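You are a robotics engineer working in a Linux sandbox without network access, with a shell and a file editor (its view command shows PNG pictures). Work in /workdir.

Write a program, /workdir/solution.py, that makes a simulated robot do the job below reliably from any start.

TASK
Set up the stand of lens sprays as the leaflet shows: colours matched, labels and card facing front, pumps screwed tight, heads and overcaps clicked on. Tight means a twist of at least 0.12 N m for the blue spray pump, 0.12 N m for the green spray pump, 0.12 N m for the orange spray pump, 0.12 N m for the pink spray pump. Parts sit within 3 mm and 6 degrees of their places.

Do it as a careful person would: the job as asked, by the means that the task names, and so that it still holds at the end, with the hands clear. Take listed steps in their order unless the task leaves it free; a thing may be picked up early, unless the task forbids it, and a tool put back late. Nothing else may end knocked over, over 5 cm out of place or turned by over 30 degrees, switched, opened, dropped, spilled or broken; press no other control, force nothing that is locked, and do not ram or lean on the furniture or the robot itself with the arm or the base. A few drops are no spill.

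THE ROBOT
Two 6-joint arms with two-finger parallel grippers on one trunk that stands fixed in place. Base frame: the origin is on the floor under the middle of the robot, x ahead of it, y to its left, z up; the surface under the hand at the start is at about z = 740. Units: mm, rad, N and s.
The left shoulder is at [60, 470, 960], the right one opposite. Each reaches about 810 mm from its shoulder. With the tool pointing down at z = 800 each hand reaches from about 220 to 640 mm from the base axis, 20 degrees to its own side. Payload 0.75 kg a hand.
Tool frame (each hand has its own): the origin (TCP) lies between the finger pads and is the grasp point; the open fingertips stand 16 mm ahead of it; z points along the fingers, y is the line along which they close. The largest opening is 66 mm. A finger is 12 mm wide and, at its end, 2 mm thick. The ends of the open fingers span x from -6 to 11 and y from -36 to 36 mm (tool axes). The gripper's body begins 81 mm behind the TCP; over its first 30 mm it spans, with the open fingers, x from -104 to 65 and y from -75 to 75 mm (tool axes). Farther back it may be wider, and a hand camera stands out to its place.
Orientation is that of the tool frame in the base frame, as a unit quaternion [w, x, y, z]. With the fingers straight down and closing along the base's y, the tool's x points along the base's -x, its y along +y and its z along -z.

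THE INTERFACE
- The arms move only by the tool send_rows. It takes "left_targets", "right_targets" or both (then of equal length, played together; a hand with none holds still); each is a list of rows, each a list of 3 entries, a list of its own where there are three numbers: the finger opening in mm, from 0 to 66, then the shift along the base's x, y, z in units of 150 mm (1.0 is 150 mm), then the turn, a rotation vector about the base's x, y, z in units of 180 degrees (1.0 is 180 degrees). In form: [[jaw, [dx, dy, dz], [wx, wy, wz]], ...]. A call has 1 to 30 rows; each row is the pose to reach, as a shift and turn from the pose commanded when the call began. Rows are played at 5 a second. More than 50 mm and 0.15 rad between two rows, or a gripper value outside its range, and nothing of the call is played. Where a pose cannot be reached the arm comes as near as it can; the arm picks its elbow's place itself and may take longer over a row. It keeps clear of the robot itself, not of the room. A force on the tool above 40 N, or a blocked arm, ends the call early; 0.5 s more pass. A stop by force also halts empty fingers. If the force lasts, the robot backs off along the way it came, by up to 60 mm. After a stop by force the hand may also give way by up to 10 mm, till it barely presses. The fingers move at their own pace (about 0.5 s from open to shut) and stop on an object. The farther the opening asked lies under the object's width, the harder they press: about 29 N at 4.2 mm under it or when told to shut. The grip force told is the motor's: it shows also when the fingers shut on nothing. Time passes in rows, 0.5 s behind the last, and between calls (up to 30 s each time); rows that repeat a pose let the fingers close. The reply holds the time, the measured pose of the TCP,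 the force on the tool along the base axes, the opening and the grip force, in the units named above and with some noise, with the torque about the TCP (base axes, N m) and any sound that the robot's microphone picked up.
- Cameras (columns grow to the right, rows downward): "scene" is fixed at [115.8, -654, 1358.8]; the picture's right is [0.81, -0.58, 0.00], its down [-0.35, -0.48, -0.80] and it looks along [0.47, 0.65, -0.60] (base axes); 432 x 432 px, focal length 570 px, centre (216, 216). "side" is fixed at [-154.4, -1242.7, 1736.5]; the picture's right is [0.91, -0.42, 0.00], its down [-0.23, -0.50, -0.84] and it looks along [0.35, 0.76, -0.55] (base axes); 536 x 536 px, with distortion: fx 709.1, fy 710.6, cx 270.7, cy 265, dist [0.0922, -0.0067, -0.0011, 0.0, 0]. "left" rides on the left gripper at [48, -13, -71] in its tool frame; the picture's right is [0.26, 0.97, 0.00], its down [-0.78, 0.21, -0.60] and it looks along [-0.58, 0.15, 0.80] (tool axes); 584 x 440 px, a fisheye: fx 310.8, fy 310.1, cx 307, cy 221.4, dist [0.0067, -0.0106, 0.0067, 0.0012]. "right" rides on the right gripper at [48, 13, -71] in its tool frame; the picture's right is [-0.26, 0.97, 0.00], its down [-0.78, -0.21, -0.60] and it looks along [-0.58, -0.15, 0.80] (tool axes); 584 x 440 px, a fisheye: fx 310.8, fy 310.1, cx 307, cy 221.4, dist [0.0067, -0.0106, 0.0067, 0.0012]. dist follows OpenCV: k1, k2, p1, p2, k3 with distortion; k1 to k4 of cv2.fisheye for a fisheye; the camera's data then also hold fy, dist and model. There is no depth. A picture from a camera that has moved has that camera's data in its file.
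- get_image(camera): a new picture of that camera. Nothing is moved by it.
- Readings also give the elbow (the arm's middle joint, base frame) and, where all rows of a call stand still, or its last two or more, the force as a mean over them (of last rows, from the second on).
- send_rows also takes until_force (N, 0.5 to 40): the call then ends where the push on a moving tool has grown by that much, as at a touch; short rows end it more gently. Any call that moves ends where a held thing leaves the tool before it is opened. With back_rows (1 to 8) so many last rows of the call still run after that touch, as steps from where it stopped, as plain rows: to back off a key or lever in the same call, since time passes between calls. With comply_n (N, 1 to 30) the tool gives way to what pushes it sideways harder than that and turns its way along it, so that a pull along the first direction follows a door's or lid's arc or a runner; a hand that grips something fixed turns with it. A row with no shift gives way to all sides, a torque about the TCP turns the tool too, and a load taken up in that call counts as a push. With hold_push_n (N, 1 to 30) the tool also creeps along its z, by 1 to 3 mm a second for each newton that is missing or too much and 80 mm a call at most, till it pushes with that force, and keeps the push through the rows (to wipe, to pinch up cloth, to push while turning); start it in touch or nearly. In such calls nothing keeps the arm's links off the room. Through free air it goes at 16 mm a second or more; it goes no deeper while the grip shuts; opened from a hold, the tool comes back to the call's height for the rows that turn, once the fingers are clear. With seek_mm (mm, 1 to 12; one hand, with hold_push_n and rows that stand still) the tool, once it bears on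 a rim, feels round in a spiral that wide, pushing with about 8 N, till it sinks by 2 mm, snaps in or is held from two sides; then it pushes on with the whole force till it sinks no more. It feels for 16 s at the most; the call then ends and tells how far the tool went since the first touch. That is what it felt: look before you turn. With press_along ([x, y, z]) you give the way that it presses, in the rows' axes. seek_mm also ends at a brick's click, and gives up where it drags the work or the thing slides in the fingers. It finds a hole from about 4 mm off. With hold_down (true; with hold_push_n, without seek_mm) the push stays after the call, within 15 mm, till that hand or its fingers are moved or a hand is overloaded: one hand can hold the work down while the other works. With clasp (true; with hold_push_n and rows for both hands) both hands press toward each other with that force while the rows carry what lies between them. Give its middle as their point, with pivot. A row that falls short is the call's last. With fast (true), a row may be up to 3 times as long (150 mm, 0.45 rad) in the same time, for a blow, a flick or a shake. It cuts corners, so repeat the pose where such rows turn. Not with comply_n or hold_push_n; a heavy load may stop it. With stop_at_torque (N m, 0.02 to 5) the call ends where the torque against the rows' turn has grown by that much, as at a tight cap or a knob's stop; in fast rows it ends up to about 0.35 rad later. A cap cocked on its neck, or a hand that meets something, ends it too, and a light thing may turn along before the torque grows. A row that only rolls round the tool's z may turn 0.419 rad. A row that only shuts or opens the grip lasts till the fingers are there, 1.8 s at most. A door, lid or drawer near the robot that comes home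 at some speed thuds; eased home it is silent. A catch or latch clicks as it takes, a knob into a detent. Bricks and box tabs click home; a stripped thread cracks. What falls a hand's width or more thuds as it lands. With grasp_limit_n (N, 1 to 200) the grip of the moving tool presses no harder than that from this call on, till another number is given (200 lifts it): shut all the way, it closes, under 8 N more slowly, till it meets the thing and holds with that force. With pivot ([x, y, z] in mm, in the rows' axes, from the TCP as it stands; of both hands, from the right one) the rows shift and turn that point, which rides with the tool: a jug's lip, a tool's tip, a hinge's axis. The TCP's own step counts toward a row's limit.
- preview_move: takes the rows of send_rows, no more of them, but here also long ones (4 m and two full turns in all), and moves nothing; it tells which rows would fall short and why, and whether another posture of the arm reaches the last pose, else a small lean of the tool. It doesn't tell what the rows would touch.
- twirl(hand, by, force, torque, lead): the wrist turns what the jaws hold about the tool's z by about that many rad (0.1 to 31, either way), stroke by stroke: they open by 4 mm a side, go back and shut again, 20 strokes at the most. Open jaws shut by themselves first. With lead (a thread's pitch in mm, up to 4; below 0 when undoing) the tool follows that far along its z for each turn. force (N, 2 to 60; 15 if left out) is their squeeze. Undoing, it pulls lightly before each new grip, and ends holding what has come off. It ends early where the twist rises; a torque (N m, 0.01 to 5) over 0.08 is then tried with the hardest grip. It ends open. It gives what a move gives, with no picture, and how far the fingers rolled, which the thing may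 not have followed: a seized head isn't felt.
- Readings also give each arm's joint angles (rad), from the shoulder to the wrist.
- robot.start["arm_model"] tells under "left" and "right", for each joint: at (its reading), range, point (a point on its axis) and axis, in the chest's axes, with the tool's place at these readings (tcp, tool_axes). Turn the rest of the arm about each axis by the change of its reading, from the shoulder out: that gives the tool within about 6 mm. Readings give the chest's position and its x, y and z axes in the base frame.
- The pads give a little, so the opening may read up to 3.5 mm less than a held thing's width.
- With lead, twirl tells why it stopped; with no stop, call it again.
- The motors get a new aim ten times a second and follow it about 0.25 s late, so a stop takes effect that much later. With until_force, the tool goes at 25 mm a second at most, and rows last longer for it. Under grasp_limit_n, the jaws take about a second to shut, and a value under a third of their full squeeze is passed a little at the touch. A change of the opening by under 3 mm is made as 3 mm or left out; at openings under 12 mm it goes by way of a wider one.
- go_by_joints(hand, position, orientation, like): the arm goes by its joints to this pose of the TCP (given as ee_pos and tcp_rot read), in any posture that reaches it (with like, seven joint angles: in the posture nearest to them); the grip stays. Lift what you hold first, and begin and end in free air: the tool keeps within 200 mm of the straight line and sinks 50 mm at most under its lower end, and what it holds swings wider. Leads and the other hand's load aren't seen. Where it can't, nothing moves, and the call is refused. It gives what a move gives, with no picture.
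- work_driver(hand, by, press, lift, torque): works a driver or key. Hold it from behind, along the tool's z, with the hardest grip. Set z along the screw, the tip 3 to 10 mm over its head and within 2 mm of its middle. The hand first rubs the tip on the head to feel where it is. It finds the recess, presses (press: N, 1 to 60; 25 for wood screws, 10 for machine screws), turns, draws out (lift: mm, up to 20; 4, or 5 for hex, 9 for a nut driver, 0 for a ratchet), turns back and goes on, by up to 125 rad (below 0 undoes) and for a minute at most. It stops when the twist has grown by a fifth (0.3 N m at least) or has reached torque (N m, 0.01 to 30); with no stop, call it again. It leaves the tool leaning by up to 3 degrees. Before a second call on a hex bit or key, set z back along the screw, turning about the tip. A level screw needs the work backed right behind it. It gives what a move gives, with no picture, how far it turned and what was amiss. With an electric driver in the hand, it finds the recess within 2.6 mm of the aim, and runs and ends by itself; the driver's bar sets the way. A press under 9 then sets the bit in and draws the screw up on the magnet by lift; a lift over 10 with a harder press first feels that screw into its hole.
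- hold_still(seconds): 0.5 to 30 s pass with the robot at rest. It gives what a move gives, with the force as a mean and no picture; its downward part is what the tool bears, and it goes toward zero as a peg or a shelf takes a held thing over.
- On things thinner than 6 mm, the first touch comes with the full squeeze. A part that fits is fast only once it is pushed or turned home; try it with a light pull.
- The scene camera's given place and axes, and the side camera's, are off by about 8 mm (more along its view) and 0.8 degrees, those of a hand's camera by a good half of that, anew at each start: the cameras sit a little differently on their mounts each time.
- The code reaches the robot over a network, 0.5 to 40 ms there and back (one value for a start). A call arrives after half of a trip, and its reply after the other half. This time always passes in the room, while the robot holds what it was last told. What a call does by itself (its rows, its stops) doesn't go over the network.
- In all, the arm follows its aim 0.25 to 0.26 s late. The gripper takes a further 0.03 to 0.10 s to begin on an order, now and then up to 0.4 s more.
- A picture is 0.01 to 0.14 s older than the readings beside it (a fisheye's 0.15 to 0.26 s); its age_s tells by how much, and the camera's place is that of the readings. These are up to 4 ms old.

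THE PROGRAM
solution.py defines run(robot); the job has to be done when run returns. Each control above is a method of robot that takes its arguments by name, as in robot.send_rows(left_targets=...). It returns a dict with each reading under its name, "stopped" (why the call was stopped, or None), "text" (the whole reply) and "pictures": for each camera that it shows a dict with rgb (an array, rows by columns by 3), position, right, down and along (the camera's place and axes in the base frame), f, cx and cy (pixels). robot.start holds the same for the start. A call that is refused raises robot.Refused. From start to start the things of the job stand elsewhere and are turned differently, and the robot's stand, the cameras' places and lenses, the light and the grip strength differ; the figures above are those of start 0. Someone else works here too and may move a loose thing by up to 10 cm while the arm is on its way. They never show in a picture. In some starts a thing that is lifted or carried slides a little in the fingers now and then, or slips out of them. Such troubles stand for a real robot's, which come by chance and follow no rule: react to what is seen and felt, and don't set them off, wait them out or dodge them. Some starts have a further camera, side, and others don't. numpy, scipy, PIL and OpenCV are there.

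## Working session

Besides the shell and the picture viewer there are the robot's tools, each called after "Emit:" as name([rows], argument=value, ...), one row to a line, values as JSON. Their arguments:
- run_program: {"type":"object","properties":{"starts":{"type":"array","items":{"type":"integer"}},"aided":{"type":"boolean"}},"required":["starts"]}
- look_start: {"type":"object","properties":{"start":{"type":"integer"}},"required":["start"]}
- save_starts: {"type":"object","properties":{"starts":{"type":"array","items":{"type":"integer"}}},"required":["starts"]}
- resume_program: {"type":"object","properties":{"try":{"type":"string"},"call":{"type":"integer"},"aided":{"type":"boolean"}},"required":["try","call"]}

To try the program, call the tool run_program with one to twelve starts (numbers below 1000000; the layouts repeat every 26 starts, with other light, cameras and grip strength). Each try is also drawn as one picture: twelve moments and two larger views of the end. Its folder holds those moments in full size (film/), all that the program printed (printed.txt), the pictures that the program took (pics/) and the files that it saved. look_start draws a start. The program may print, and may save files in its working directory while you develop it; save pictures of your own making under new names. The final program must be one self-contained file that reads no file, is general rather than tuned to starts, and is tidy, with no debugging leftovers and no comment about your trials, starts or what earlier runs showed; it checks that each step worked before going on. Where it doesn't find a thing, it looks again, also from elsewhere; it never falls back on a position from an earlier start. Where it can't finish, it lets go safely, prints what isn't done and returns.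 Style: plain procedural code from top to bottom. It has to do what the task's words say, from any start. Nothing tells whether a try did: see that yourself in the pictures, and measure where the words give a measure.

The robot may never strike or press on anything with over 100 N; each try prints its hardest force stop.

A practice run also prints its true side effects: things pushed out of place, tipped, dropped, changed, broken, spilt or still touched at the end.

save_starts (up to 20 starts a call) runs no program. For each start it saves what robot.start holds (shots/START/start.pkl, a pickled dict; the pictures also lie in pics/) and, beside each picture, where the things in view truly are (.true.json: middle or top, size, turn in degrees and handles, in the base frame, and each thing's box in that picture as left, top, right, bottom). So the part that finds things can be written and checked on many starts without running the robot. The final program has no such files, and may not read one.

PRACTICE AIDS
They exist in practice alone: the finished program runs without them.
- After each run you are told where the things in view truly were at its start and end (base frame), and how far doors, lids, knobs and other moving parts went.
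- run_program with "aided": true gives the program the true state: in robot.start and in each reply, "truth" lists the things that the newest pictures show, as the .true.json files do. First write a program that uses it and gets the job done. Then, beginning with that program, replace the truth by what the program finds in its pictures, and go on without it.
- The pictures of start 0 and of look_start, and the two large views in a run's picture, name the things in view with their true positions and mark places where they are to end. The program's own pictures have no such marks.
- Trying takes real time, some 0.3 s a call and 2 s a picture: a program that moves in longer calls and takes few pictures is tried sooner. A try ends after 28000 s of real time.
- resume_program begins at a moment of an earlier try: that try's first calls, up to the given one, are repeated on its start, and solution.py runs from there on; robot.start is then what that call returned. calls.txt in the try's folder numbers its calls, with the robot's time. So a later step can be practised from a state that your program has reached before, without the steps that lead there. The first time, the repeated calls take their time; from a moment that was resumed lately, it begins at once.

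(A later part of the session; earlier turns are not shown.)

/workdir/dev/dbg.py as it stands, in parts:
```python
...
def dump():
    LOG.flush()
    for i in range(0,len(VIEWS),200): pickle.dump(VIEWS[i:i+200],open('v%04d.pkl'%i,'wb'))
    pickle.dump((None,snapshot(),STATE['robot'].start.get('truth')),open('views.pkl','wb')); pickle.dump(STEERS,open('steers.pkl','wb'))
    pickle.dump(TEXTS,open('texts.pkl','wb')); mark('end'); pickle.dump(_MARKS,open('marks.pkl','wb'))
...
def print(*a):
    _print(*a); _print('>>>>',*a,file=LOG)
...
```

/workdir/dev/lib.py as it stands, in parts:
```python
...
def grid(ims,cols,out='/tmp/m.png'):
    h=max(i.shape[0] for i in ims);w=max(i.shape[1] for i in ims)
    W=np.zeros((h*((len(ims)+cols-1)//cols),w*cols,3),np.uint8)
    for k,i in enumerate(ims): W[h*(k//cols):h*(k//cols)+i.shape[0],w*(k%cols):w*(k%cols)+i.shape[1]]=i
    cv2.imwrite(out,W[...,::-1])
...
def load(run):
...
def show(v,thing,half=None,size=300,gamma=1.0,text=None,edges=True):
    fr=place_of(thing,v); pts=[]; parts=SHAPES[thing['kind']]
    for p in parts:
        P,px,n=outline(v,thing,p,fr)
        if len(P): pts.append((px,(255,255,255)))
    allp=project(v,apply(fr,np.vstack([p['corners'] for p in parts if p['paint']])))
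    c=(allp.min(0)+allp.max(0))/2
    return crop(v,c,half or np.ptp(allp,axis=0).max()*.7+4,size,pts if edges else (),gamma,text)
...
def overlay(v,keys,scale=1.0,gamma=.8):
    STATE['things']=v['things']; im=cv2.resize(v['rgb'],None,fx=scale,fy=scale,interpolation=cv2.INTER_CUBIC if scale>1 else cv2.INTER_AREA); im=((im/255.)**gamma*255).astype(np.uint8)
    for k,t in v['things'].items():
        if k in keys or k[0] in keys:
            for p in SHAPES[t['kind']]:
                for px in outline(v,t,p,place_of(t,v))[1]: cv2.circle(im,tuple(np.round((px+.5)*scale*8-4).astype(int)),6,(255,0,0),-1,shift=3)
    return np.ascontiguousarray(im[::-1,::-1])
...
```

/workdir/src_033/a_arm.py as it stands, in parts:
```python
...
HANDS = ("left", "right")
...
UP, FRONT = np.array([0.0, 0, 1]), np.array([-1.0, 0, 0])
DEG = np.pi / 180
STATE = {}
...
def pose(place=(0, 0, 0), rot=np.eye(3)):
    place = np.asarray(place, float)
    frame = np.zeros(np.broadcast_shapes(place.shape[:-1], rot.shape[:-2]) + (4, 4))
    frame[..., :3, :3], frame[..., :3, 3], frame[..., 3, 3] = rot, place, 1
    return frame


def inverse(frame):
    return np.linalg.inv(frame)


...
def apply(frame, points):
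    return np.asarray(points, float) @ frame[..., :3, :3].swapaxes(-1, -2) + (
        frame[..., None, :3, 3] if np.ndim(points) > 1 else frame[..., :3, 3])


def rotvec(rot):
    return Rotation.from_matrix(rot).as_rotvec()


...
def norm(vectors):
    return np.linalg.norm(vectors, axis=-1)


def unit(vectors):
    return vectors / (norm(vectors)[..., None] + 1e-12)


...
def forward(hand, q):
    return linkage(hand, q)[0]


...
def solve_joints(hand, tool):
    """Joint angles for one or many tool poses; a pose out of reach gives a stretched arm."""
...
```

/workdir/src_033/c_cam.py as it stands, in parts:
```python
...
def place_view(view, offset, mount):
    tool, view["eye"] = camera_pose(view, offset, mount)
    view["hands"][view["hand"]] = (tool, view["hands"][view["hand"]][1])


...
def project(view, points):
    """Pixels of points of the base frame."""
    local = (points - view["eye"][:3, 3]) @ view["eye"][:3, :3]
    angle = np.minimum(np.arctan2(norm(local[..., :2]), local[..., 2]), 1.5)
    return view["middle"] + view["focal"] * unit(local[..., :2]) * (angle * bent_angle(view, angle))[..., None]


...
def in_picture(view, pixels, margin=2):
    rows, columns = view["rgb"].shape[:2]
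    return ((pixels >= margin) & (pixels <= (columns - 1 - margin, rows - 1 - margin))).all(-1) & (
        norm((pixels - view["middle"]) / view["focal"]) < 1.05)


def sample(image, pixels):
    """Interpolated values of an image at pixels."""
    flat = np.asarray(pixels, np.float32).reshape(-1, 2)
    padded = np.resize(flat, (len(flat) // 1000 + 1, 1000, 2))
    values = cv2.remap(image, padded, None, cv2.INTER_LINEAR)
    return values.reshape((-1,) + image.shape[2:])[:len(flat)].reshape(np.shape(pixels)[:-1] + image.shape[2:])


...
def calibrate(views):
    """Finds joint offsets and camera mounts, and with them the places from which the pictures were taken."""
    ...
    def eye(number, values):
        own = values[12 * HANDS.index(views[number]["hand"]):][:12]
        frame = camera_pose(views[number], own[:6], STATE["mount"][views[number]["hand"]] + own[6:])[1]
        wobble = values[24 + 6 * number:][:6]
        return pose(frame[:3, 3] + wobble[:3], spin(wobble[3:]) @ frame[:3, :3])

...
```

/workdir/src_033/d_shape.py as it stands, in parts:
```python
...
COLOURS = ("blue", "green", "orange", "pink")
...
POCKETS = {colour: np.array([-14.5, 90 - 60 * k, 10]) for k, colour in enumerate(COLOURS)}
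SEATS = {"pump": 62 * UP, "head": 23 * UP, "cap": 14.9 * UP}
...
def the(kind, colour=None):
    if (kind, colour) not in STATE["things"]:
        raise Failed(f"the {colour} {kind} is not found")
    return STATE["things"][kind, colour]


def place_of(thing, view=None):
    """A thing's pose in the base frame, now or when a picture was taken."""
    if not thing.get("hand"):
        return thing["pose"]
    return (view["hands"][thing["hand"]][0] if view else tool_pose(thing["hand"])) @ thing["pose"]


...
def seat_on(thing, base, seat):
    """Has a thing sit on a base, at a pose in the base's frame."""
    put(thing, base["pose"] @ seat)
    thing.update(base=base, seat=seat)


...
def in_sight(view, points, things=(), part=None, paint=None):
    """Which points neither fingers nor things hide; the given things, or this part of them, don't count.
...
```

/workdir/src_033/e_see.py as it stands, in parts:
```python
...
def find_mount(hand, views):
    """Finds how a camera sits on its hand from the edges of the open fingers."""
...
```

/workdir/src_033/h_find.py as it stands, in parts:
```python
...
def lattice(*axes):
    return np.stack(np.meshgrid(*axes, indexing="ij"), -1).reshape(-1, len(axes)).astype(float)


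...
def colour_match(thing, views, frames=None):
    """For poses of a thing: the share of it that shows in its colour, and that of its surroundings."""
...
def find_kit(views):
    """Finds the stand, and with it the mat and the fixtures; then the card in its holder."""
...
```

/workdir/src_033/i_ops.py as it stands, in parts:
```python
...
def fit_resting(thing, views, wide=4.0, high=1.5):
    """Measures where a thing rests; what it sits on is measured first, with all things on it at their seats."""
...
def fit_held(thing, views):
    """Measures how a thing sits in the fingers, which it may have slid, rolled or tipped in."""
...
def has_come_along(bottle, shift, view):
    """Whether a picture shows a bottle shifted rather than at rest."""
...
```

```bash
cd /workdir && cat > dev/al0.py <<'E'
exec(open('/workdir/dev/lib.py').read())
import re,json,copy
EV=[]
for f in sorted(glob.glob('/workdir/runs/0[23][0-9]_*/log.txt')):
    run=f.split('/')[-2]
    if run[:3]<'024': continue
    ls=[l for l in open(f) if 'ALONG' in l]
    if not ls: continue
    try: V,tr=load(run)
    except Exception as e: print(run,e); continue
    for l in ls:
        n=int(l.split()[0]); q=[float(x) for x in re.findall(r'-?\d+\.\d*',l)][:2]
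        i=n-1; v=V[i]; ld=[k for k,t in v['things'].items() if t.get('hand')==v['hand']]
        if not ld: print('no load',run,n); continue
        k=ld[0]
        j=max(j for j in range(i) if V[j]['hand']==v['hand'])
        def tz(v):
            for x in v['truth'] or []:
                if x['name']==k[1]+' atomiser bottle': return x['centre'][2]
        sh=(v['hands'][v['hand']][0]-V[j]['hands'][v['hand']][0])[:3,3]
        v['rgb'];V[j]['rgb']
        EV.append(dict(run=run,n=n,key=k,v0=dict(V[j]),v1=dict(v),z=(tz(V[j]),tz(v)),q=q,sh=sh))
        if (tz(v) or 0)>797 or q[0]>q[1]-.1: print(run,n,k,i-j,tz(V[j]),tz(v),q,sh)
pickle.dump(EV,open('/tmp/ev.pkl','wb')); print(len(EV), sum(e['sh'][2]>7 for e in EV))
E
time python3 dev/al0.py
```

```text
024_start36 214 ('pump', 'pink') 2 796.0 796.0 [0.37, 0.28] [ 0.65  0.08 13.17]
024_start47 225 ('pump', 'orange') 2 796.0 796.0 [0.28, 0.34] [ 0.09 -1.23 10.67]
026_start102 297 ('head', 'green') 1 796.0 796.0 [0.24, 0.28] [ 1.23 -0.84 11.11]
026_start85 290 ('head', 'blue') 1 796.0 809.0 [0.4, 0.18] [ 0.58 -0.9  13.15]
026_start94 203 ('pump', 'pink') 2 796.0 797.0 [0.43, 0.32] [ 3.97 -0.57 14.49]
026_start95 294 ('head', 'orange') 2 796.0 796.0 [0.22, 0.22] [ 1.4  -0.25 10.39]
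028_start106 252 ('head', 'green') 2 796.0 796.0 [0.17, 0.21] [ 1.95 -0.04 13.52]
028_start112 200 ('pump', 'pink') 2 796.0 807.0 [0.68, 0.35] [ 0.87 -0.57 10.24]
028_start127 387 ('head', 'orange') 2 796.0 806.0 [0.34, 0.17] [ 0.13 -0.3   9.91]
029_start131 345 ('head', 'orange') 2 797.0 809.0 [0.36, 0.2] [ 0.28 -0.85 12.4 ]
029_start146 228 ('head', 'blue') 1 796.0 809.0 [0.42, 0.17] [-1.31  0.01 12.48]
029_start150 193 ('pump', 'green') 2 796.0 796.0 [0.29, 0.26] [ 2.01  0.26 14.43]
030_start5 114 ('head', 'pink') 1 797.0 809.0 [0.46, 0.19] [ 0.14  0.33 11.72]
032_start6 218 ('pump', 'pink') 2 796.0 801.0 [0.57, 0.35] [0.36 2.11 9.13]
71 71
real	0m11.626s
user	0m5.193s
sys	0m1.409s
```

```bash
cd /workdir && cat > dev/tidyv.py <<'E'
import json,os,copy
def tidy_views(run):
    """views of a tidy run, calibrated from its survey; keyed by call number"""
    calls=[int(l.split()[0]) for l in open(f'/workdir/runs/{run}/calls.txt') if 'get_image' in l]
    pics=sorted([f for f in glob.glob(f'/workdir/runs/{run}/pics/*.png') if not os.path.basename(f).startswith('000_')],key=lambda f:int(os.path.basename(f).split('_')[0]))
    ref,_=load('032_start6'); M={h:[v for v in ref if v['hand']==h][0]['mount'] for h in HANDS}
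    STATE.update(things={},lens={},offset={h:np.zeros(6) for h in HANDS},mount={h:np.zeros(6) for h in HANDS})
    F=dict(zip(calls,pics))
    def get(c,jaw=66):
        f=F[c]; h='left' if 'left' in os.path.basename(f) else 'right'; p=json.load(open(f[:-3]+'json'))
        l,_,r=np.linalg.svd(np.array([p['right'],p['down'],p['along']]).T)
        tool=pose(p['position'],l@r)@inverse(M[h]); q=solve_joints(h,tool)
        v=dict(hand=h,rgb=np.ascontiguousarray(cv2.imread(f)[...,::-1]),q=q,slip=tool[:3,3]-forward(h,q)[:3,3],mount=M[h],focal=np.array([p['f'],p['fy']]),middle=np.array([p['cx'],p['cy']]),dist=np.array(p['dist']),hands={h:(tool,jaw)})
        place_view(v,STATE['offset'][h],STATE['mount'][h]); return v
    S=[get(c) for c in calls[:22]]
    for h in HANDS: find_mount(h,[v for v in S if v['hand']==h])
    for v in S: place_view(v,STATE['offset'][v['hand']],STATE['mount'][v['hand']])
    calibrate(S); find_kit(S)
    return get
def furnish(heads=()):
    T=STATE['things']
    for c in COLOURS:
        for k,b,s in (('bottle',('stand',None),POCKETS[c]),('pump',('bottle',c),SEATS['pump']),('head',('pump',c),SEATS['head'])):
            if k!='head' or c in heads:
                T[k,c]=dict(kind=k,colour=c,pose=np.eye(4),sure=True); seat_on(T[k,c],T[b],pose(s))
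E
cat > dev/al1.py <<'E'
exec(open('/workdir/dev/lib.py').read()); exec(open('/workdir/dev/tidyv.py').read())
EV=[]
for run,c,pre,pairs in (('033_start185','orange',1824,[(1854,1858)]),('033_start194','pink',1583,[(1592,1595),(1595,1599)])):
    get=tidy_views(run); furnish(COLOURS[:COLOURS.index(c)]); T=STATE['things']
    v=get(pre,12); fit_resting(the('stand'),[v],8); fit_resting(the('pump',c),[v],1,1)
    v=get(pairs[0][0],12); fit_resting(the('pump',c),[v],1,1)
    T['head',c]=dict(kind='head',colour=c,hand='right',pose=inverse(v['hands']['right'][0])@the('pump',c)['pose']@pose(27*UP))
    for a,b in pairs:
        v0,v1=get(a,12),get(b,12); v0['things']=v1['things']=copy.deepcopy(T)
        sh=(v1['hands']['right'][0]-v0['hands']['right'][0])[:3,3]; print(sh, rotvec(v1['eye'][:3,:3]@v0['eye'][:3,:3].T)/DEG)
        EV.append(dict(run=run,n=b,key=('head',c),v0=v0,v1=v1,z=(796,808),q=[0,0],sh=sh))
        has_come_along(the('bottle',c),sh,v1)
pickle.dump(EV,open('/tmp/ev2.pkl','wb'))
grid([overlay(e[k],('bottle','pump','head'),1.0)[170:,100:420] for e in EV for k in('v0','v1')],4)
E
time python3 dev/al1.py
```

```text
rest fit stand 0.30010434058530444 [ 2.25  1.55 -1.94] 1.5652628557475472
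rest fit stand 0.30953763791905287 [ 0.74  0.25 -0.26] -0.6235874768051793
rest fit orange bottle 0.2596903273522891 [-0.49  0.58  0.57] 0.9829374220441672
rest fit orange pump 0.1858649304897488 [-0.4   0.16  0.61] -8.937807229631262e-11
rest fit stand 0.28195013007708586 [-0.78 -0.63 -0.5 ] 0.878924960403334
rest fit orange bottle 0.07170641761275004 [ 0.13  0.57 -0.43] 0.5469971154503346
rest fit orange pump 0.08102926195064596 [-0.19  0.1  -0.42] 5.5701816656424957e-11
[ 1.8   1.26 13.59] [ 0.36 -0.54  0.38]
ALONG [0.18 0.09] [ 1.8   1.26 13.59]
rest fit stand 0.31487480534214973 [ 8.13  2.18 -1.19] 0.2306428503227218
rest fit stand 0.3151649308370496 [ 0.02  0.01 -0.39] -0.009847790076584465
rest fit pink bottle 0.2222871024618565 [1.1  1.63 1.08] 0.29975143538769533
rest fit pink pump 0.15191371070298243 [-0.   0.3  1. ] 5.2951367722405415e-11
rest fit stand 0.2789318389692643 [ 1.23  1.61 -0.66] -0.2749076289020098
rest fit pink bottle 0.25383394880767585 [1.76 1.07 1.52] 0.8878966948643824
rest fit pink pump 0.14257803597842286 [ 1.03 -0.14  0.92] -1.4962143030374605e-10
[ 1.22 -0.11  0.76] [0.01 0.12 0.24]
ALONG [0.4  0.42] [ 1.22 -0.11  0.76]
[ 0.61 -2.11 11.45] [-0.23 -0.15  0.02]
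ALONG [0.39 0.2 ] [ 0.61 -2.11 11.45]
real	0m18.561s
user	0m21.883s
sys	0m0.539s
```

View /tmp/m.png

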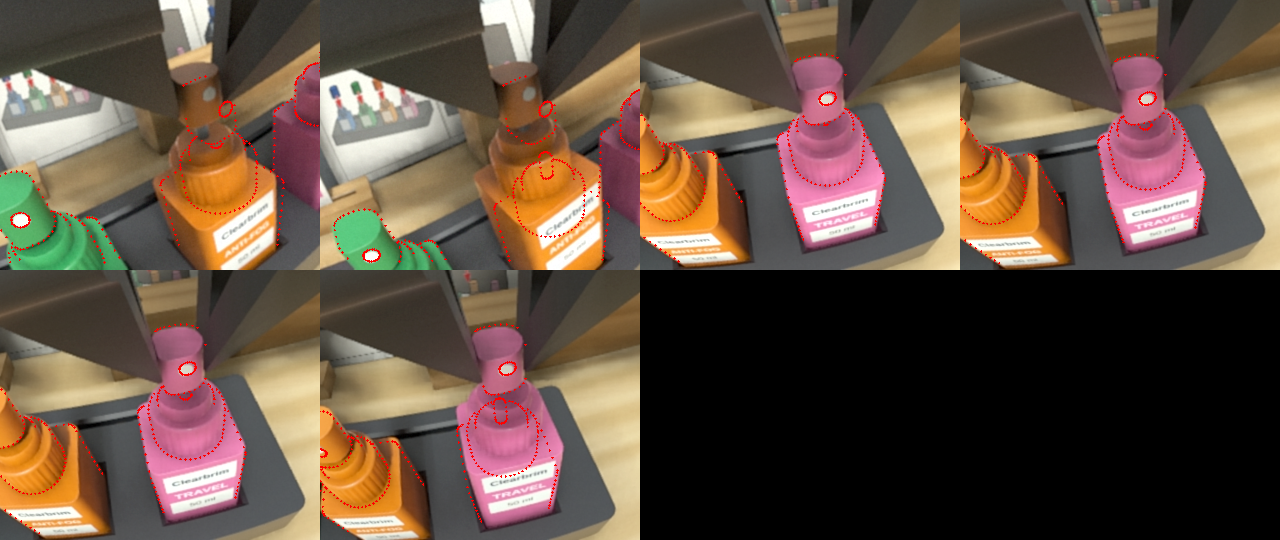

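```bash
cd /workdir && cat > dev/al2.py <<'E'
exec(open('/workdir/dev/lib.py').read())
EV=pickle.load(open('/tmp/ev.pkl','rb'))+pickle.load(open('/tmp/ev2.pkl','rb'))
def test(load,before,after,H=66,R=22,tol=4,rots=(0,)):
    bottle=the('bottle',load['colour'])
    middle=apply(bottle['pose'],H*UP); eye=before['eye']
    sight=unit(middle-eye[:3,3]); a=unit(np.cross(sight,UP)); b=np.cross(a,sight)
    g=lattice(np.arange(-R,R+1,1),np.arange(-R,R+1,1)); g=g[norm(g)<=R]
    P=middle+g@[a,b]
    others=[t for t in STATE['things'].values() if t is not load]
    sh=(after['eye']-eye)[:3,3]
    P=P[in_sight(before,P,others)&in_sight(after,P,others)&in_picture(after,project(after,P),12)&in_picture(before,project(before,P),12)]
    def pat(v,P):
        x=sample(v['rgb'],project(v,P)).astype(float); x=x-x.mean(-2,keepdims=True); x=x.reshape(x.shape[:-2]+(-1,)); return unit(x)
    ref=pat(before,P); o=[]
    offs=lattice(np.arange(-tol,tol+.1,1),np.arange(-tol/2,tol/2+.1,1))@[a,b]
    for s in (sh,0*sh):
        o.append((pat(after,P+s+offs[:,None])@ref).max())
    return np.array(o),len(P)
for H,R in ((66,22),(72,18),(60,26)):
  res=[]
  for e in EV:
    if e['sh'][2]<7: continue
    STATE['things']=e['v1']['things']; t=time.time()
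    o,n=test(STATE['things'][e['key']],e['v0'],e['v1'],H,R)
    res.append((o[0]-o[1],e['run'],e['n'],e['key'],e['z'][1]-e['z'][0],o,n,e['q']))
  res.sort(key=lambda r:-r[0]); print(H,R,time.time()-t)
  for r in res[:14]: print('%.2f'%r[0],*r[1:])
E
python3 dev/al2.py
cat > dev/al3.py <<'E'
exec(open('/workdir/dev/lib.py').read()); exec(open('/workdir/dev/tidyv.py').read())
get=tidy_views('033_start194'); furnish(COLOURS); h=the('head','pink'); seat_on(h,the('pump','pink'),pose(27*UP))
ims=[]
fit_resting(the('stand'),[get(1606,50)],8,2)
for c in (1608,1610,1612):
    v=get(c,50); fit_resting(h,[v],3,3); print(colour_match(h,[v])[:,0]); ims.append(show(v,h,50))
grid(ims,4)
E
python3 dev/al3.py; grep -n "def watch" -A32 src/*.py | cut -d- -f3- | head -50
```

```text
66 22 0.025838613510131836
0.48 028_start112 200 ('pump', 'pink') 11.0 [0.94 0.46] 785 [0.68, 0.35]
0.47 033_start185 1858 ('head', 'orange') 12 [0.96 0.49] 1372 [0, 0]
0.40 029_start131 345 ('head', 'orange') 12.0 [0.97 0.57] 1418 [0.36, 0.2]
0.37 026_start85 290 ('head', 'blue') 13.0 [0.92 0.55] 1163 [0.4, 0.18]
0.30 030_start5 114 ('head', 'pink') 12.0 [0.93 0.63] 1383 [0.46, 0.19]
0.28 028_start127 387 ('head', 'orange') 10.0 [0.98 0.7 ] 1420 [0.34, 0.17]
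0.26 029_start146 228 ('head', 'blue') 13.0 [0.96 0.7 ] 1390 [0.42, 0.17]
0.21 032_start6 218 ('pump', 'pink') 5.0 [0.96 0.75] 813 [0.57, 0.35]
0.20 033_start194 1599 ('head', 'pink') 12 [0.95 0.75] 1343 [0, 0]
0.06 024_start51 424 ('cap', 'green') 1.0 [0.67 0.6 ] 1036 [0.18, 0.39]
0.02 026_start95 294 ('head', 'orange') 0.0 [0.73 0.71] 1472 [0.22, 0.22]
0.00 032_start11 93 ('pump', 'blue') 0.0 [0.9  0.89] 805 [0.18, 0.33]
-0.05 028_start127 294 ('pump', 'pink') 0.0 [0.78 0.82] 884 [0.33, 0.61]
-0.06 032_start24 221 ('head', 'orange') -1.0 [0.48 0.54] 1432 [0.17, 0.47]
72 18 0.016069412231445312
0.86 028_start112 200 ('pump', 'pink') 11.0 [ 0.84 -0.02] 326 [0.68, 0.35]
0.66 026_start85 290 ('head', 'blue') 13.0 [0.79 0.13] 669 [0.4, 0.18]
0.57 033_start185 1858 ('head', 'orange') 12 [0.92 0.35] 861 [0, 0]
0.54 029_start131 345 ('head', 'orange') 12.0 [0.96 0.42] 895 [0.36, 0.2]
0.53 032_start6 218 ('pump', 'pink') 5.0 [0.87 0.35] 332 [0.57, 0.35]
0.49 030_start5 114 ('head', 'pink') 12.0 [0.95 0.46] 876 [0.46, 0.19]
0.48 029_start146 228 ('head', 'blue') 13.0 [0.92 0.43] 873 [0.42, 0.17]
0.36 028_start127 387 ('head', 'orange') 10.0 [0.96 0.6 ] 897 [0.34, 0.17]
0.32 032_start24 221 ('head', 'orange') -1.0 [0.58 0.27] 946 [0.17, 0.47]
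0.31 024_start36 214 ('pump', 'pink') 0.0 [0.57 0.26] 408 [0.37, 0.28]
0.30 033_start194 1599 ('head', 'pink') 12 [0.93 0.63] 850 [0, 0]
0.23 026_start95 294 ('head', 'orange') 0.0 [0.78 0.54] 947 [0.22, 0.22]
0.23 024_start51 424 ('cap', 'green') 1.0 [0.71 0.48] 658 [0.18, 0.39]
0.20 028_start127 294 ('pump', 'pink') 0.0 [0.65 0.45] 409 [0.33, 0.61]
60 26 0.03649735450744629
0.41 033_start185 1858 ('head', 'orange') 12 [0.95 0.54] 1805 [0, 0]
0.36 029_start131 345 ('head', 'orange') 12.0 [0.97 0.61] 2041 [0.36, 0.2]
0.33 028_start112 200 ('pump', 'pink') 11.0 [0.94 0.61] 1376 [0.68, 0.35]
0.32 026_start85 290 ('head', 'blue') 13.0 [0.93 0.61] 1761 [0.4, 0.18]
0.24 028_start127 387 ('head', 'orange') 10.0 [0.98 0.74] 2037 [0.34, 0.17]
0.22 029_start146 228 ('head', 'blue') 13.0 [0.95 0.73] 1998 [0.42, 0.17]
0.18 030_start5 114 ('head', 'pink') 12.0 [0.93 0.75] 1989 [0.46, 0.19]
0.17 032_start6 218 ('pump', 'pink') 5.0 [0.96 0.8 ] 1404 [0.57, 0.35]
0.14 033_start194 1599 ('head', 'pink') 12 [0.94 0.81] 1931 [0, 0]
0.01 024_start51 424 ('cap', 'green') 1.0 [0.67 0.66] 1343 [0.18, 0.39]
0.01 032_start11 93 ('pump', 'blue') 0.0 [0.93 0.92] 1394 [0.18, 0.33]
-0.00 026_start95 294 ('head', 'orange') 0.0 [0.77 0.78] 2078 [0.22, 0.22]
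-0.05 026_start94 133 ('pump', 'green') 1.0 [0.78 0.83] 1621 [0.31, 0.52]
-0.06 032_start24 221 ('head', 'orange') -1.0 [0.55 0.61] 1795 [0.17, 0.47]
rest fit stand 0.2750603150637675 [ 9.15  3.22 -0.13] 0.4851862213154421
rest fit stand 0.42338808110149784 [ 0.25 -0.2   0.21] -0.3457616374565202
rest fit pink bottle 0.3374927888346599 [-0.76 -0.11 -0.04] 1.2387271024842135
rest fit pink pump 0.3472464151739919 [-0.17 -0.15  0.11] -1.0641706068869485e-09
rest fit pink head 0.5471183260321333 [-0.97  0.47  1.45] -0.9685319474302213
[0.67 0.  ]
rest fit stand 0.4679329822031172 [-1.24 -0.08 -0.59] 0.3525536318141574
rest fit pink bottle 0.34781276589600585 [ 0.4  -0.53  0.05] 0.4396255221790423
rest fit pink pump 0.272950627502003 [-0.93 -0.44 -0.16] -1.6361198626664115e-11
rest fit pink head 0.5058846003697369 [-0.04 -0.83  0.82] 0.8717973761491452
[0.67 0.  ]
rest fit stand 0.43896587108916973 [1.5  2.58 1.09] -0.16478857391037388
rest fit pink bottle 0.49378618065220914 [ 0.15 -0.19 -0.04] -0.8435346475789995
rest fit pink pump 0.43045535585334627 [-0.04 -0.05  0.03] 7.09088263429418e-11
rest fit pink head 0.42241218847547063 [-0.48 -0.6  -0.41] -0.8070433072070836
[0.87 0.  ]
src/f_plan.py:128:def watch(hand, points, things=(), earlier=(), toward=None, away=150, sinking=0.0):
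    """A list of one picture of points on things from a new direction, or of none; the other hand keeps room for sinking."""
    headings, pitches, aways, slants = (grid.ravel() for grid in np.meshgrid(
        np.arange(-180, 180, 12) * DEG, np.arange(30, 116, 12) * DEG, (115, 150, 200, 270), (0.25, 0.45)))
    rots, middle, lens = aimed(headings, pitches), np.mean(points, 0), STATE["lens"][hand]
    sights = np.c_[-np.sin(slants), np.full(len(slants), -0.1 * SIDE[hand]), np.cos(slants)]
    tools = pose(middle - (rots @ (lens["mount"][:3, 3] + aways[:, None] * sights)[..., None])[..., 0], rots)
    eyes = tools @ lens["mount"]
    backs = unit(eyes[:, :3, 3] - middle)
    cost = 0.6 * norm((solve_joints(hand, tools) - joints(hand)) * (2, 2, 2, 0.6, 0.6, 0.4)) + np.abs(aways - away) / 35
    for view in earlier:
        cost += 20 * np.maximum(np.abs(backs @ unit(view["eye"][:3, 3] - middle)) - 0.45, 0) ** 2
    if toward is not None:
        cost += 8 * (1 - backs @ unit(np.asarray(toward, float)))
    order = np.argsort(cost)
    order = order[(joint_room(hand, tools[order]) > 0.06) & (tools[order, 2, 3] > MAT_TOP + 100)]
    for part in np.array_split(order, len(order) // 150 + 1):
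        part = part[clearance(hand, tools[part]) > 16]
        if len(part) and sinking:
            part = part[clearance(hand, moved(tools[part], sinking * UP)) > 10]
        for k in part:
            view = dict(lens, eye=eyes[k], hands={h: (tools[k] if h == hand else tool_pose(h), opening(h)) for h in HANDS})
            if in_picture(view, project(view, points), 25).all() and in_sight(view, points, things).all() and route(hand, tools[k]):
                travel(hand, tools[k])
                return [look(hand)]
    return []

src/j_job.py:275:def watch_corner(card, base, place, corner, toward):
    """A list of one picture of a groove's end and the card over it."""
    points = apply(base["pose"] @ place, [corner + 20 * UP, 0.8 * corner + 100 * UP])
    return watch(OTHER[card["hand"]], points, [card, base], (), np.multiply(toward, (1, np.sign(corner[1]), 1)), 200)


def find_groove(card, tilted, corner, depth, sweep):
    """Lowers a corner of the card onto a groove and sweeps it across; tells whether it drops in."""
    asides = list(sweep * np.array([0, 0, 1, 2, 1, 0, -1, -2]))
    for up in (21, 17, 13):
        slide(card["hand"], tool_for(card, tilted, depth + up), pace=4)
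    for _ in range(22):
        across, _, height = corner_miss(card, tilted, corner) - depth * UP
        if height < -3:
            return abs(across) < 4.5
        asides = asides[int(height < 1):]
        if not asides:
            break
        astray = asides[0] - across
        drop = 1.5 if height < 1 else np.clip(height + (-3 if abs(astray) > 0.7 else 1), 0, 3)
        swing_corner(card, corner, np.clip(0.8 * astray, -3, 3), drop)
    return False
```

View /tmp/m.png

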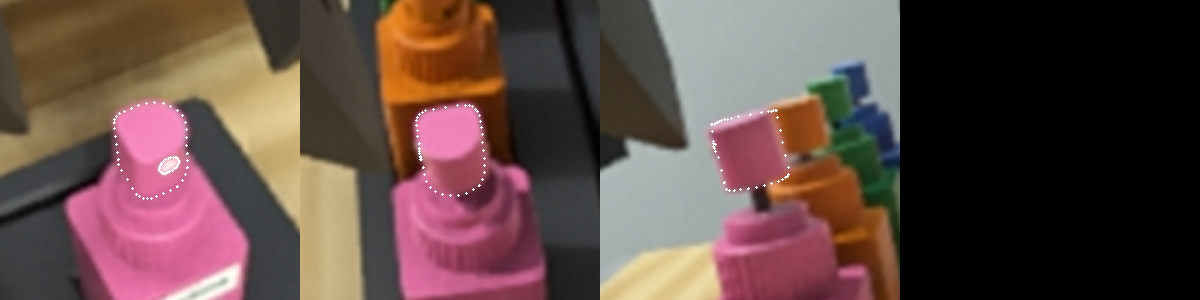

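```bash
cd /workdir && awk '$2>2700 && $2<3060 {printf "%s@%d:%s ", $1,$2,substr($4,1,2)}' runs/033_start185/calls.txt | sed 's/ [0-9]*@[0-9]*:se/./g' | cut -c1-1800; python3 - <<'E'
import cv2,numpy as np
a=[cv2.imread(f'/workdir/runs/033_start185/film/{n}.png') for n in('09_2744s','10_3048s')]
print(a[0].shape); cv2.imwrite('/tmp/f.png',np.hstack(a))
E
cat src/f_plan.py | sed -n 1,127p
```

```text
2047@2702:se 2048@2702:ge.. 2051@2712:ge.. 2054@2749:ge.. 2057@2752:ge. 2059@2753:ge......... 2069@2764:ge... 2073@2770:ge....... 2081@2778:go 2082@2778:go.. 2085@2782:ge.. 2088@2785:go 2089@2786:go. 2091@2787:ge. 2093@2789:go 2094@2790:go. 2096@2791:ge.... 2101@2797:go 2102@2797:go. 2104@2799:ge.. 2107@2802:go 2108@2803:go. 2110@2804:ge.... 2115@2809:go 2116@2810:go. 2118@2811:ge... 2122@2815:go 2123@2815:go. 2125@2817:ge. 2127@2819:go 2128@2820:go. 2130@2821:ge. 2132@2824:go 2133@2824:go. 2135@2825:ge. 2137@2828:go 2138@2829:go. 2140@2830:ge. 2142@2833:go 2143@2834:go. 2145@2835:ge. 2147@2837:go 2148@2838:go. 2150@2839:ge. 2152@2841:go 2153@2842:go. 2155@2844:ge. 2157@2846:go 2158@2846:go. 2160@2847:ge. 2162@2850:go 2163@2850:go. 2165@2852:ge. 2167@2854:go 2168@2855:go. 2170@2858:go 2171@2858:go. 2173@2861:go 2174@2862:go. 2176@2864:go 2177@2864:go. 2179@2866:ge. 2181@2870:ge. 2183@2874:ge.. 2186@2882:ge. 2188@2886:ge. 2190@2891:ge. 2192@2893:ge. 2194@2894:ge............ 2207@2906:ge.... 2212@2916:ge.. 2215@2922:ge 2216@2922:ge.. 2219@2926:ge.. 2222@2928:ge.. 2225@2935:ge. 2227@2938:ge.... 2232@2948:ge 2233@2948:ge... 2237@2957:ge...... 2244@2964:go 2245@2964:go... 2249@2973:ge........ 2258@2981:go 2259@2982:go... 2263@2991:ge........ 2272@2999:go 2273@3000:go.. 2276@3009:ge. 2278@3010:ge. 2280@3011:ge......... 2290@3021:ge... 2294@3028:ge. 2296@3031:ge. 2298@3032:ge. 2300@3034:ge.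 2302@3038:ge. 2304@3041:go 2305@3042:go.... 2310@3052:ge....... 
(400, 640, 3)
# ---------------------------------------------------------------- keeping clear

def hand_balls(hand, jaw):
    """Points with radii that fill a hand, in its tool frame."""
    balls = []
    for side in (-1, 1):
        for z in (16, 10, 3, -5, -13, -20, -28, -36):
            x0, x1, y0, y1 = (np.interp(-z, -FINGER[:, 0], FINGER[:, k]) for k in range(1, 5))
            balls += [[x, side * (jaw / 2 + y), z, 0] for x in (x0, (x0 + x1) / 2, x1) for y in (y0, y1)]
        balls += [[x, side * (jaw / 2 + 17), z, 12] for x in (-15, 14) for z in (-48, -66)]
    balls += [[x, y, -95, 16] for x in (-14, 10) for y in np.linspace(-61, 61, 7)]
    balls += [[-4, 0, -125, 35], [-4, 0, -165, 36], [0, 0, -205, 42], [-78, 0, -120, 31], [-45, 0, -122, 16],
              [53, 13 * SIDE[hand], -77, 14], [36, 13 * SIDE[hand], -86, 9]]
    balls = np.array(balls, float)
    return balls + np.outer(0.03 * np.maximum(-balls[:, 2], 0), (0, 0, 0, 1)) + (0, PAD[1], 0, 0)


def arm_balls(hand, q):
    """Places along the forearm, for one or many sets of joint angles."""
    places = linkage(hand, q)[1]
    return places[..., 3:4, :] + np.linspace(0.18, 1, 6)[:, None] * (places[..., 2:3, :] - places[..., 3:4, :])


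def outer_points(thing):
    """Points that cover a thing, in its own frame."""
    points = np.vstack([part["edges"][:, 0] for part in SHAPES[thing["kind"]]])
    return points[np.unique((points / 7).round(), axis=0, return_index=True)[1]]


def load_of(hand):
    return next((thing for thing in STATE["things"].values() if thing.get("hand") == hand), None)


def gaps(points, radii, skip=(), far=40.0):
    """The distance of balls from the nearest thing, up to a limit."""
    gap = np.full(points.shape[:-1], far)
    flat, radii = points.reshape(-1, 3), np.broadcast_to(radii, gap.shape).ravel()
    for thing in STATE["things"].values():
        if among(thing, skip):
            continue
        frame, parts = place_of(thing), SHAPES[thing["kind"]]
        for part in parts[:1] if thing["kind"] in ("card", "stand", "holder") else parts:
            corners = apply(frame, part["corners"])
            near = np.nonzero(np.abs(flat[:, 2] - corners[:, 2].mean()) < np.ptp(corners[:, 2]) / 2 + far + radii)[0]
            near = near[(np.abs(flat[near] - corners.mean(0)).T < np.ptp(corners, axis=0)[:, None] / 2 + far + radii[near]).all(0)]
            planes = part["planes"] @ inverse(frame)
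            depth = (flat[near] @ planes[:, :3].T + planes[:, 3]).max(1) - radii[near]
            gap.ravel()[near] = np.minimum(gap.ravel()[near], depth)
    return gap


def clearance(hand, tools, jaw=None, skip=(), loaded=True, alone=False):
    """How far the arm and its load stay from everything else, for many tool poses."""
    balls, load = hand_balls(hand, opening(hand) if jaw is None else jaw), load_of(hand)
    if load and loaded:
        balls = np.vstack([balls, np.pad(apply(load["pose"], outer_points(load)), ((0, 0), (0, 1)))])
    points = np.concatenate([apply(tools, balls[:, :3]), arm_balls(hand, solve_joints(hand, tools))], 1)
    radii = np.r_[balls[:, 3], np.full(6, 42.0)]
    gap = gaps(points, radii, tuple(skip) + (load,))
    gap = np.minimum(gap, np.maximum(points[..., 0] - 185, points[..., 2] - 870) - radii).min(1)
    if not alone:
        other = OTHER[hand]
        coarse = np.array([[0, 0, -10, 25 + opening(other) / 4], [0, 0, -50, 35 + opening(other) / 4], [0, -45, -92, 42],
                           [0, 45, -92, 42], [45, 0, -80, 28], [-75, 0, -120, 38], [0, 0, -150, 45], [0, 0, -205, 45]])
        centres = np.vstack([apply(tool_pose(other), coarse[:, :3]), arm_balls(other, joints(other))])
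        for centre, radius in zip(centres, np.r_[coarse[:, 3], np.full(6, 45.0)]):
            gap = np.minimum(gap, (norm(points - centre) - radii).min(1) - radius - 10)
    return gap


def ways_out(hand, q):
    """First steps from joint angles into the open: none, upward ones, and those that gain the most room."""
    tool, around = forward(hand, q), unit(lattice(*[[-1, 0, 1]] * 3))
    back = unit((shoulder(hand) - tool[:3, 3]) * (1, 1, 0))
    room = sum(clearance(hand, moved(tool, far * around)) for far in (20, 40, 70)) + 4 * around @ (UP + back)
    room[joint_room(hand, moved(tool, 65 * around)) < 0] = -np.inf
    best, second = 65 * around[np.argsort(-room)[:2]]
    ways = [[45 * UP], [100 * UP + 10 * back], [170 * UP + 50 * back], [70 * UP + 120 * back],
            [best], [second], [best, best + 90 * UP + 50 * back]]
    return [[]] + [list(solve_joints(hand, moved(tool, way))) for way in ways if joint_room(hand, moved(tool, way)).min() > 0]


def route(hand, goal):
    """Joint angles of a clear way to a tool pose, or None."""
    begin, end = joints(hand), solve_joints(hand, goal)
    firsts, lasts = ways_out(hand, begin), ways_out(hand, end)
    ways = [first + last[::-1] + [end] for first in firsts for last in lasts]
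    chance = np.random.default_rng(0)
    for _ in range(40):
        via = (begin + end) / 2 + chance.normal((0, -0.35, 0.2, 0, 0, 0), (0.3, 0.25, 0.3, 0.1, 0.4, 0.3))
        if joint_room(hand, forward(hand, via)) > 0:
            ways.append(firsts[chance.integers(len(firsts))] + [via] + lasts[chance.integers(len(lasts))][::-1] + [end])
    levers, narrow = np.array([600, 600, 450, 150, 200, 100]), None
    for way in sorted(ways, key=lambda way: norm(np.diff([begin] + way, axis=0) * levers).sum()):
        path = np.vstack([[begin]] + [np.linspace(a, b, int(norm((b - a) * levers) / 14) + 2)[1:]
                                      for a, b in zip([begin] + way, way)])
        gap = clearance(hand, forward(hand, path))
        gone = np.r_[0, np.cumsum(norm(np.diff(path, axis=0) * levers))]
        wide, enough = ((gap + 2 >= np.minimum(np.minimum(gap[0] + growth * gone, gap[-1] + growth * (gone[-1] - gone)), room)).all()
                        for growth, room in ((0.1, 22), (0.02, 14)))
        if wide:
            return way
        narrow = narrow or (way if enough else None)
    return narrow


def travel(hand, goal, jaw=None, pace=34.0):
    way = route(hand, goal)
    if way is None:
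        raise Failed(f"the {hand} arm finds no clear way")
    for q in way[:-1]:
        drive(hand, [q], pace=pace)
    drive(hand, way[-1:], jaw=jaw, pace=pace, rest=1)
    if STATE["known"][hand]:
        learn_bias(hand)
    else:
        resume(hand)


def park(hand):
    goal = pose((300, -430 * SIDE[hand], 1010), aimed(0, 75 * DEG))
    if load_of(hand):
        goal = pose((390, -340 * SIDE[hand], 1060), tool_pose(hand)[:3, :3])
    if norm(tool_pose(hand)[:3, 3] - goal[:3, 3]) > 30:
        travel(hand, goal)
```

View /tmp/f.png

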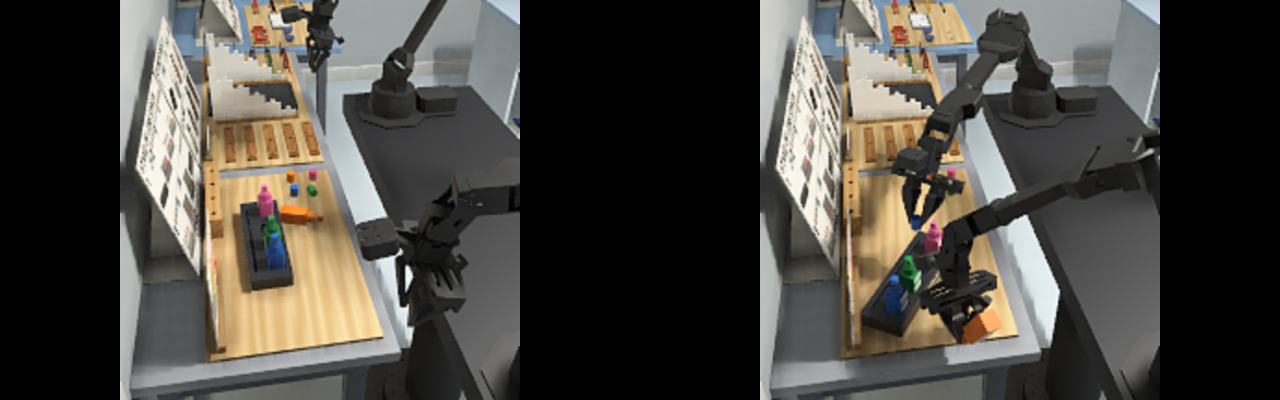

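```bash
cd /workdir && cat > dev/al4.py <<'E'
exec(open('/workdir/dev/lib.py').read()); exec(open('/workdir/dev/tidyv.py').read())
get=tidy_views('033_start194'); furnish(COLOURS[:3]); T=STATE['things']; p=the('pump','pink')
has_slipped_out=lambda t:False
ims=[]
v=get(1569,12); fit_resting(the('stand'),[v],8,2); fit_resting(p,[v],1,1)
h=T['head','pink']=dict(kind='head',colour='pink',hand='right',width=12,pose=inverse(v['hands']['right'][0])@p['pose']@pose(33*UP))
for c in (1569,1569,1583,1592,1595):
    print(c); v=get(c,12); fit_held(h,[v]); fit_resting(p,[v],1,1); print('REL',(inverse(p['pose'])@place_of(h,v))[:3,3],rotvec(place_of(h,v)[:3,:3])/DEG)
    v['things']=T; ims.append(overlay(v,('bottle','pump','head'),2.0)[420:860,420:720])
grid(ims[1:],4)
E
python3 dev/al4.py | grep -v "fit stand"; grep -h -A12 "PRESSED" runs/0{26,28,29,30,32}_*/log.txt | grep -E "PRESSED|ALONG|SNAPPED|RESULT|RUB" | cut -c1-90 | head -70
```

```text
rest fit pink bottle 0.3594344284631621 [-0.56  0.1   0.66] -1.8387219121327116
rest fit pink pump 0.19332273167973138 [-0.2  -0.05  0.31] -1.487108927501101e-11
1569
held fit pink head [0.72] [-1.19  0.18  1.66] [-0.54  0.44 -0.94]
rest fit pink bottle 0.42237453614054254 [-0.56  0.1   0.66] -1.8423251593714618
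rest fit pink pump 0.24047766061537573 [-0.18 -0.05  0.27] -4.2242944379610555e-11
REL [ 1.6   0.25 31.8 ] [ 0.22  0.46 -1.51]
1569
held fit pink head [0.72] [-0.21  0.02  0.36] [-0.27 -0.13 -0.33]
rest fit pink bottle 0.4223593942130631 [-0.55  0.1   0.66] -1.8368122215790157
rest fit pink pump 0.2394197125861143 [-0.18 -0.05  0.28] -4.211927632199848e-11
REL [ 1.91  0.28 31.52] [ 0.38  0.34 -1.11]
1583
held fit pink head [0.67] [-0.1  -0.06  0.17] [ 0.12 -0.03 -0.09]
rest fit pink bottle 0.2722876494313184 [1.04 1.64 1.04] 0.35948610109408
rest fit pink pump 0.2014258969820369 [0.08 0.24 1.01] 1.4396358011434655e-11
REL [ 0.47 -0.36 28.  ] [ 0.08  0.6  -1.54]
1592
held fit pink head [0.66] [-0.37  0.01 -0.06] [-0.07 -1.56 -0.5 ]
rest fit pink bottle 0.30910041418556 [1.72 1.07 1.49] 0.8845384426431177
rest fit pink pump 0.16579126309343212 [0.86 0.02 0.85] -1.5967686989183427e-10
REL [ 2.67 -0.02 24.48] [ 0.64 -1.31 -0.71]
1595
held fit pink head [0.67] [-0.06 -0.    0.02] [ 0.04 -0.25 -0.22]
rest fit pink bottle 0.14605685444738817 [-0.87  0.37  0.12] -1.052533690741657
rest fit pink pump 0.09341117811927506 [-0.12 -0.24  0.05] -3.44737574504267e-10
REL [ 7.64  1.33 27.  ] [ 0.55 -1.44 -0.27]
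 333 PRESSED green head [0.15 1.51 1.3 ]
 293 PRESSED orange head [1.66 2.23 5.81]
 294 ALONG [0.22 0.22] [ 1.34 -0.18 10.38]
 313 PRESSED orange head [-0.43 -0.2   4.94]
 314 ALONG [0.22 0.46] [ 0.17 -0.32 13.28]
 297 PRESSED pink head [0.11 0.25 2.87]
 299 RESULT pink head [-0.44  0.28  0.96] 1.52 [0.5  0.42]
 268 PRESSED orange head [1.43 2.58 6.01]
 268     RUB 23 5.3 1.1,3.1,5.0 1.1,3.1,5.1 1.1,1.5,5.3 1.0,-0.5,5.6 0.1,-0.6,5.9 -0.1,-0.
 279 PRESSED orange head [-0.63 -0.51  5.31]
 279     RUB 23 5.1 0.0,-0.8,5.0 0.9,0.5,5.0 0.8,0.5,5.0 -0.4,0.3,5.1 -0.4,-0.1,5.1 -0.2,-
 315 PRESSED pink head [1.14 0.63 2.17]
 317 RESULT pink head [-1.55  0.42  1.92] -2.57 [0.49 0.4 ]
 309 PRESSED green head [0.29 0.18 3.44]
 311 RESULT green head [-0.12  0.08  0.43] -1.74 [0.66 0.56]
 386 PRESSED orange head [-0.76  0.64  4.85]
 387 ALONG [0.34 0.17] [ 0.13 -0.35  9.92]
 344 PRESSED orange head [-0.85  1.15  3.69]
 345 ALONG [0.36 0.2 ] [ 0.33 -0.87 12.41]
 359 PRESSED pink head [1.4  0.   2.28]
 112 PRESSED pink head [ 0.97 -0.15  3.7 ]
 112     RUB 23 3.8 0.6,0.6,3.8 0.6,0.7,3.9 0.2,0.3,3.9 0.2,0.2,3.9 -0.2,-0.4,3.7 -0.5,-0.
 114 ALONG [0.46 0.19] [ 0.21  0.36 11.73]
 219 PRESSED orange head [1.59 0.33 4.79]
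 219     RUB 23 4.9 1.6,-0.6,4.6 1.5,1.0,4.9 1.8,0.8,4.9 0.6,-0.9,4.6 0.2,-0.9,4.5 -0.3,-1
```

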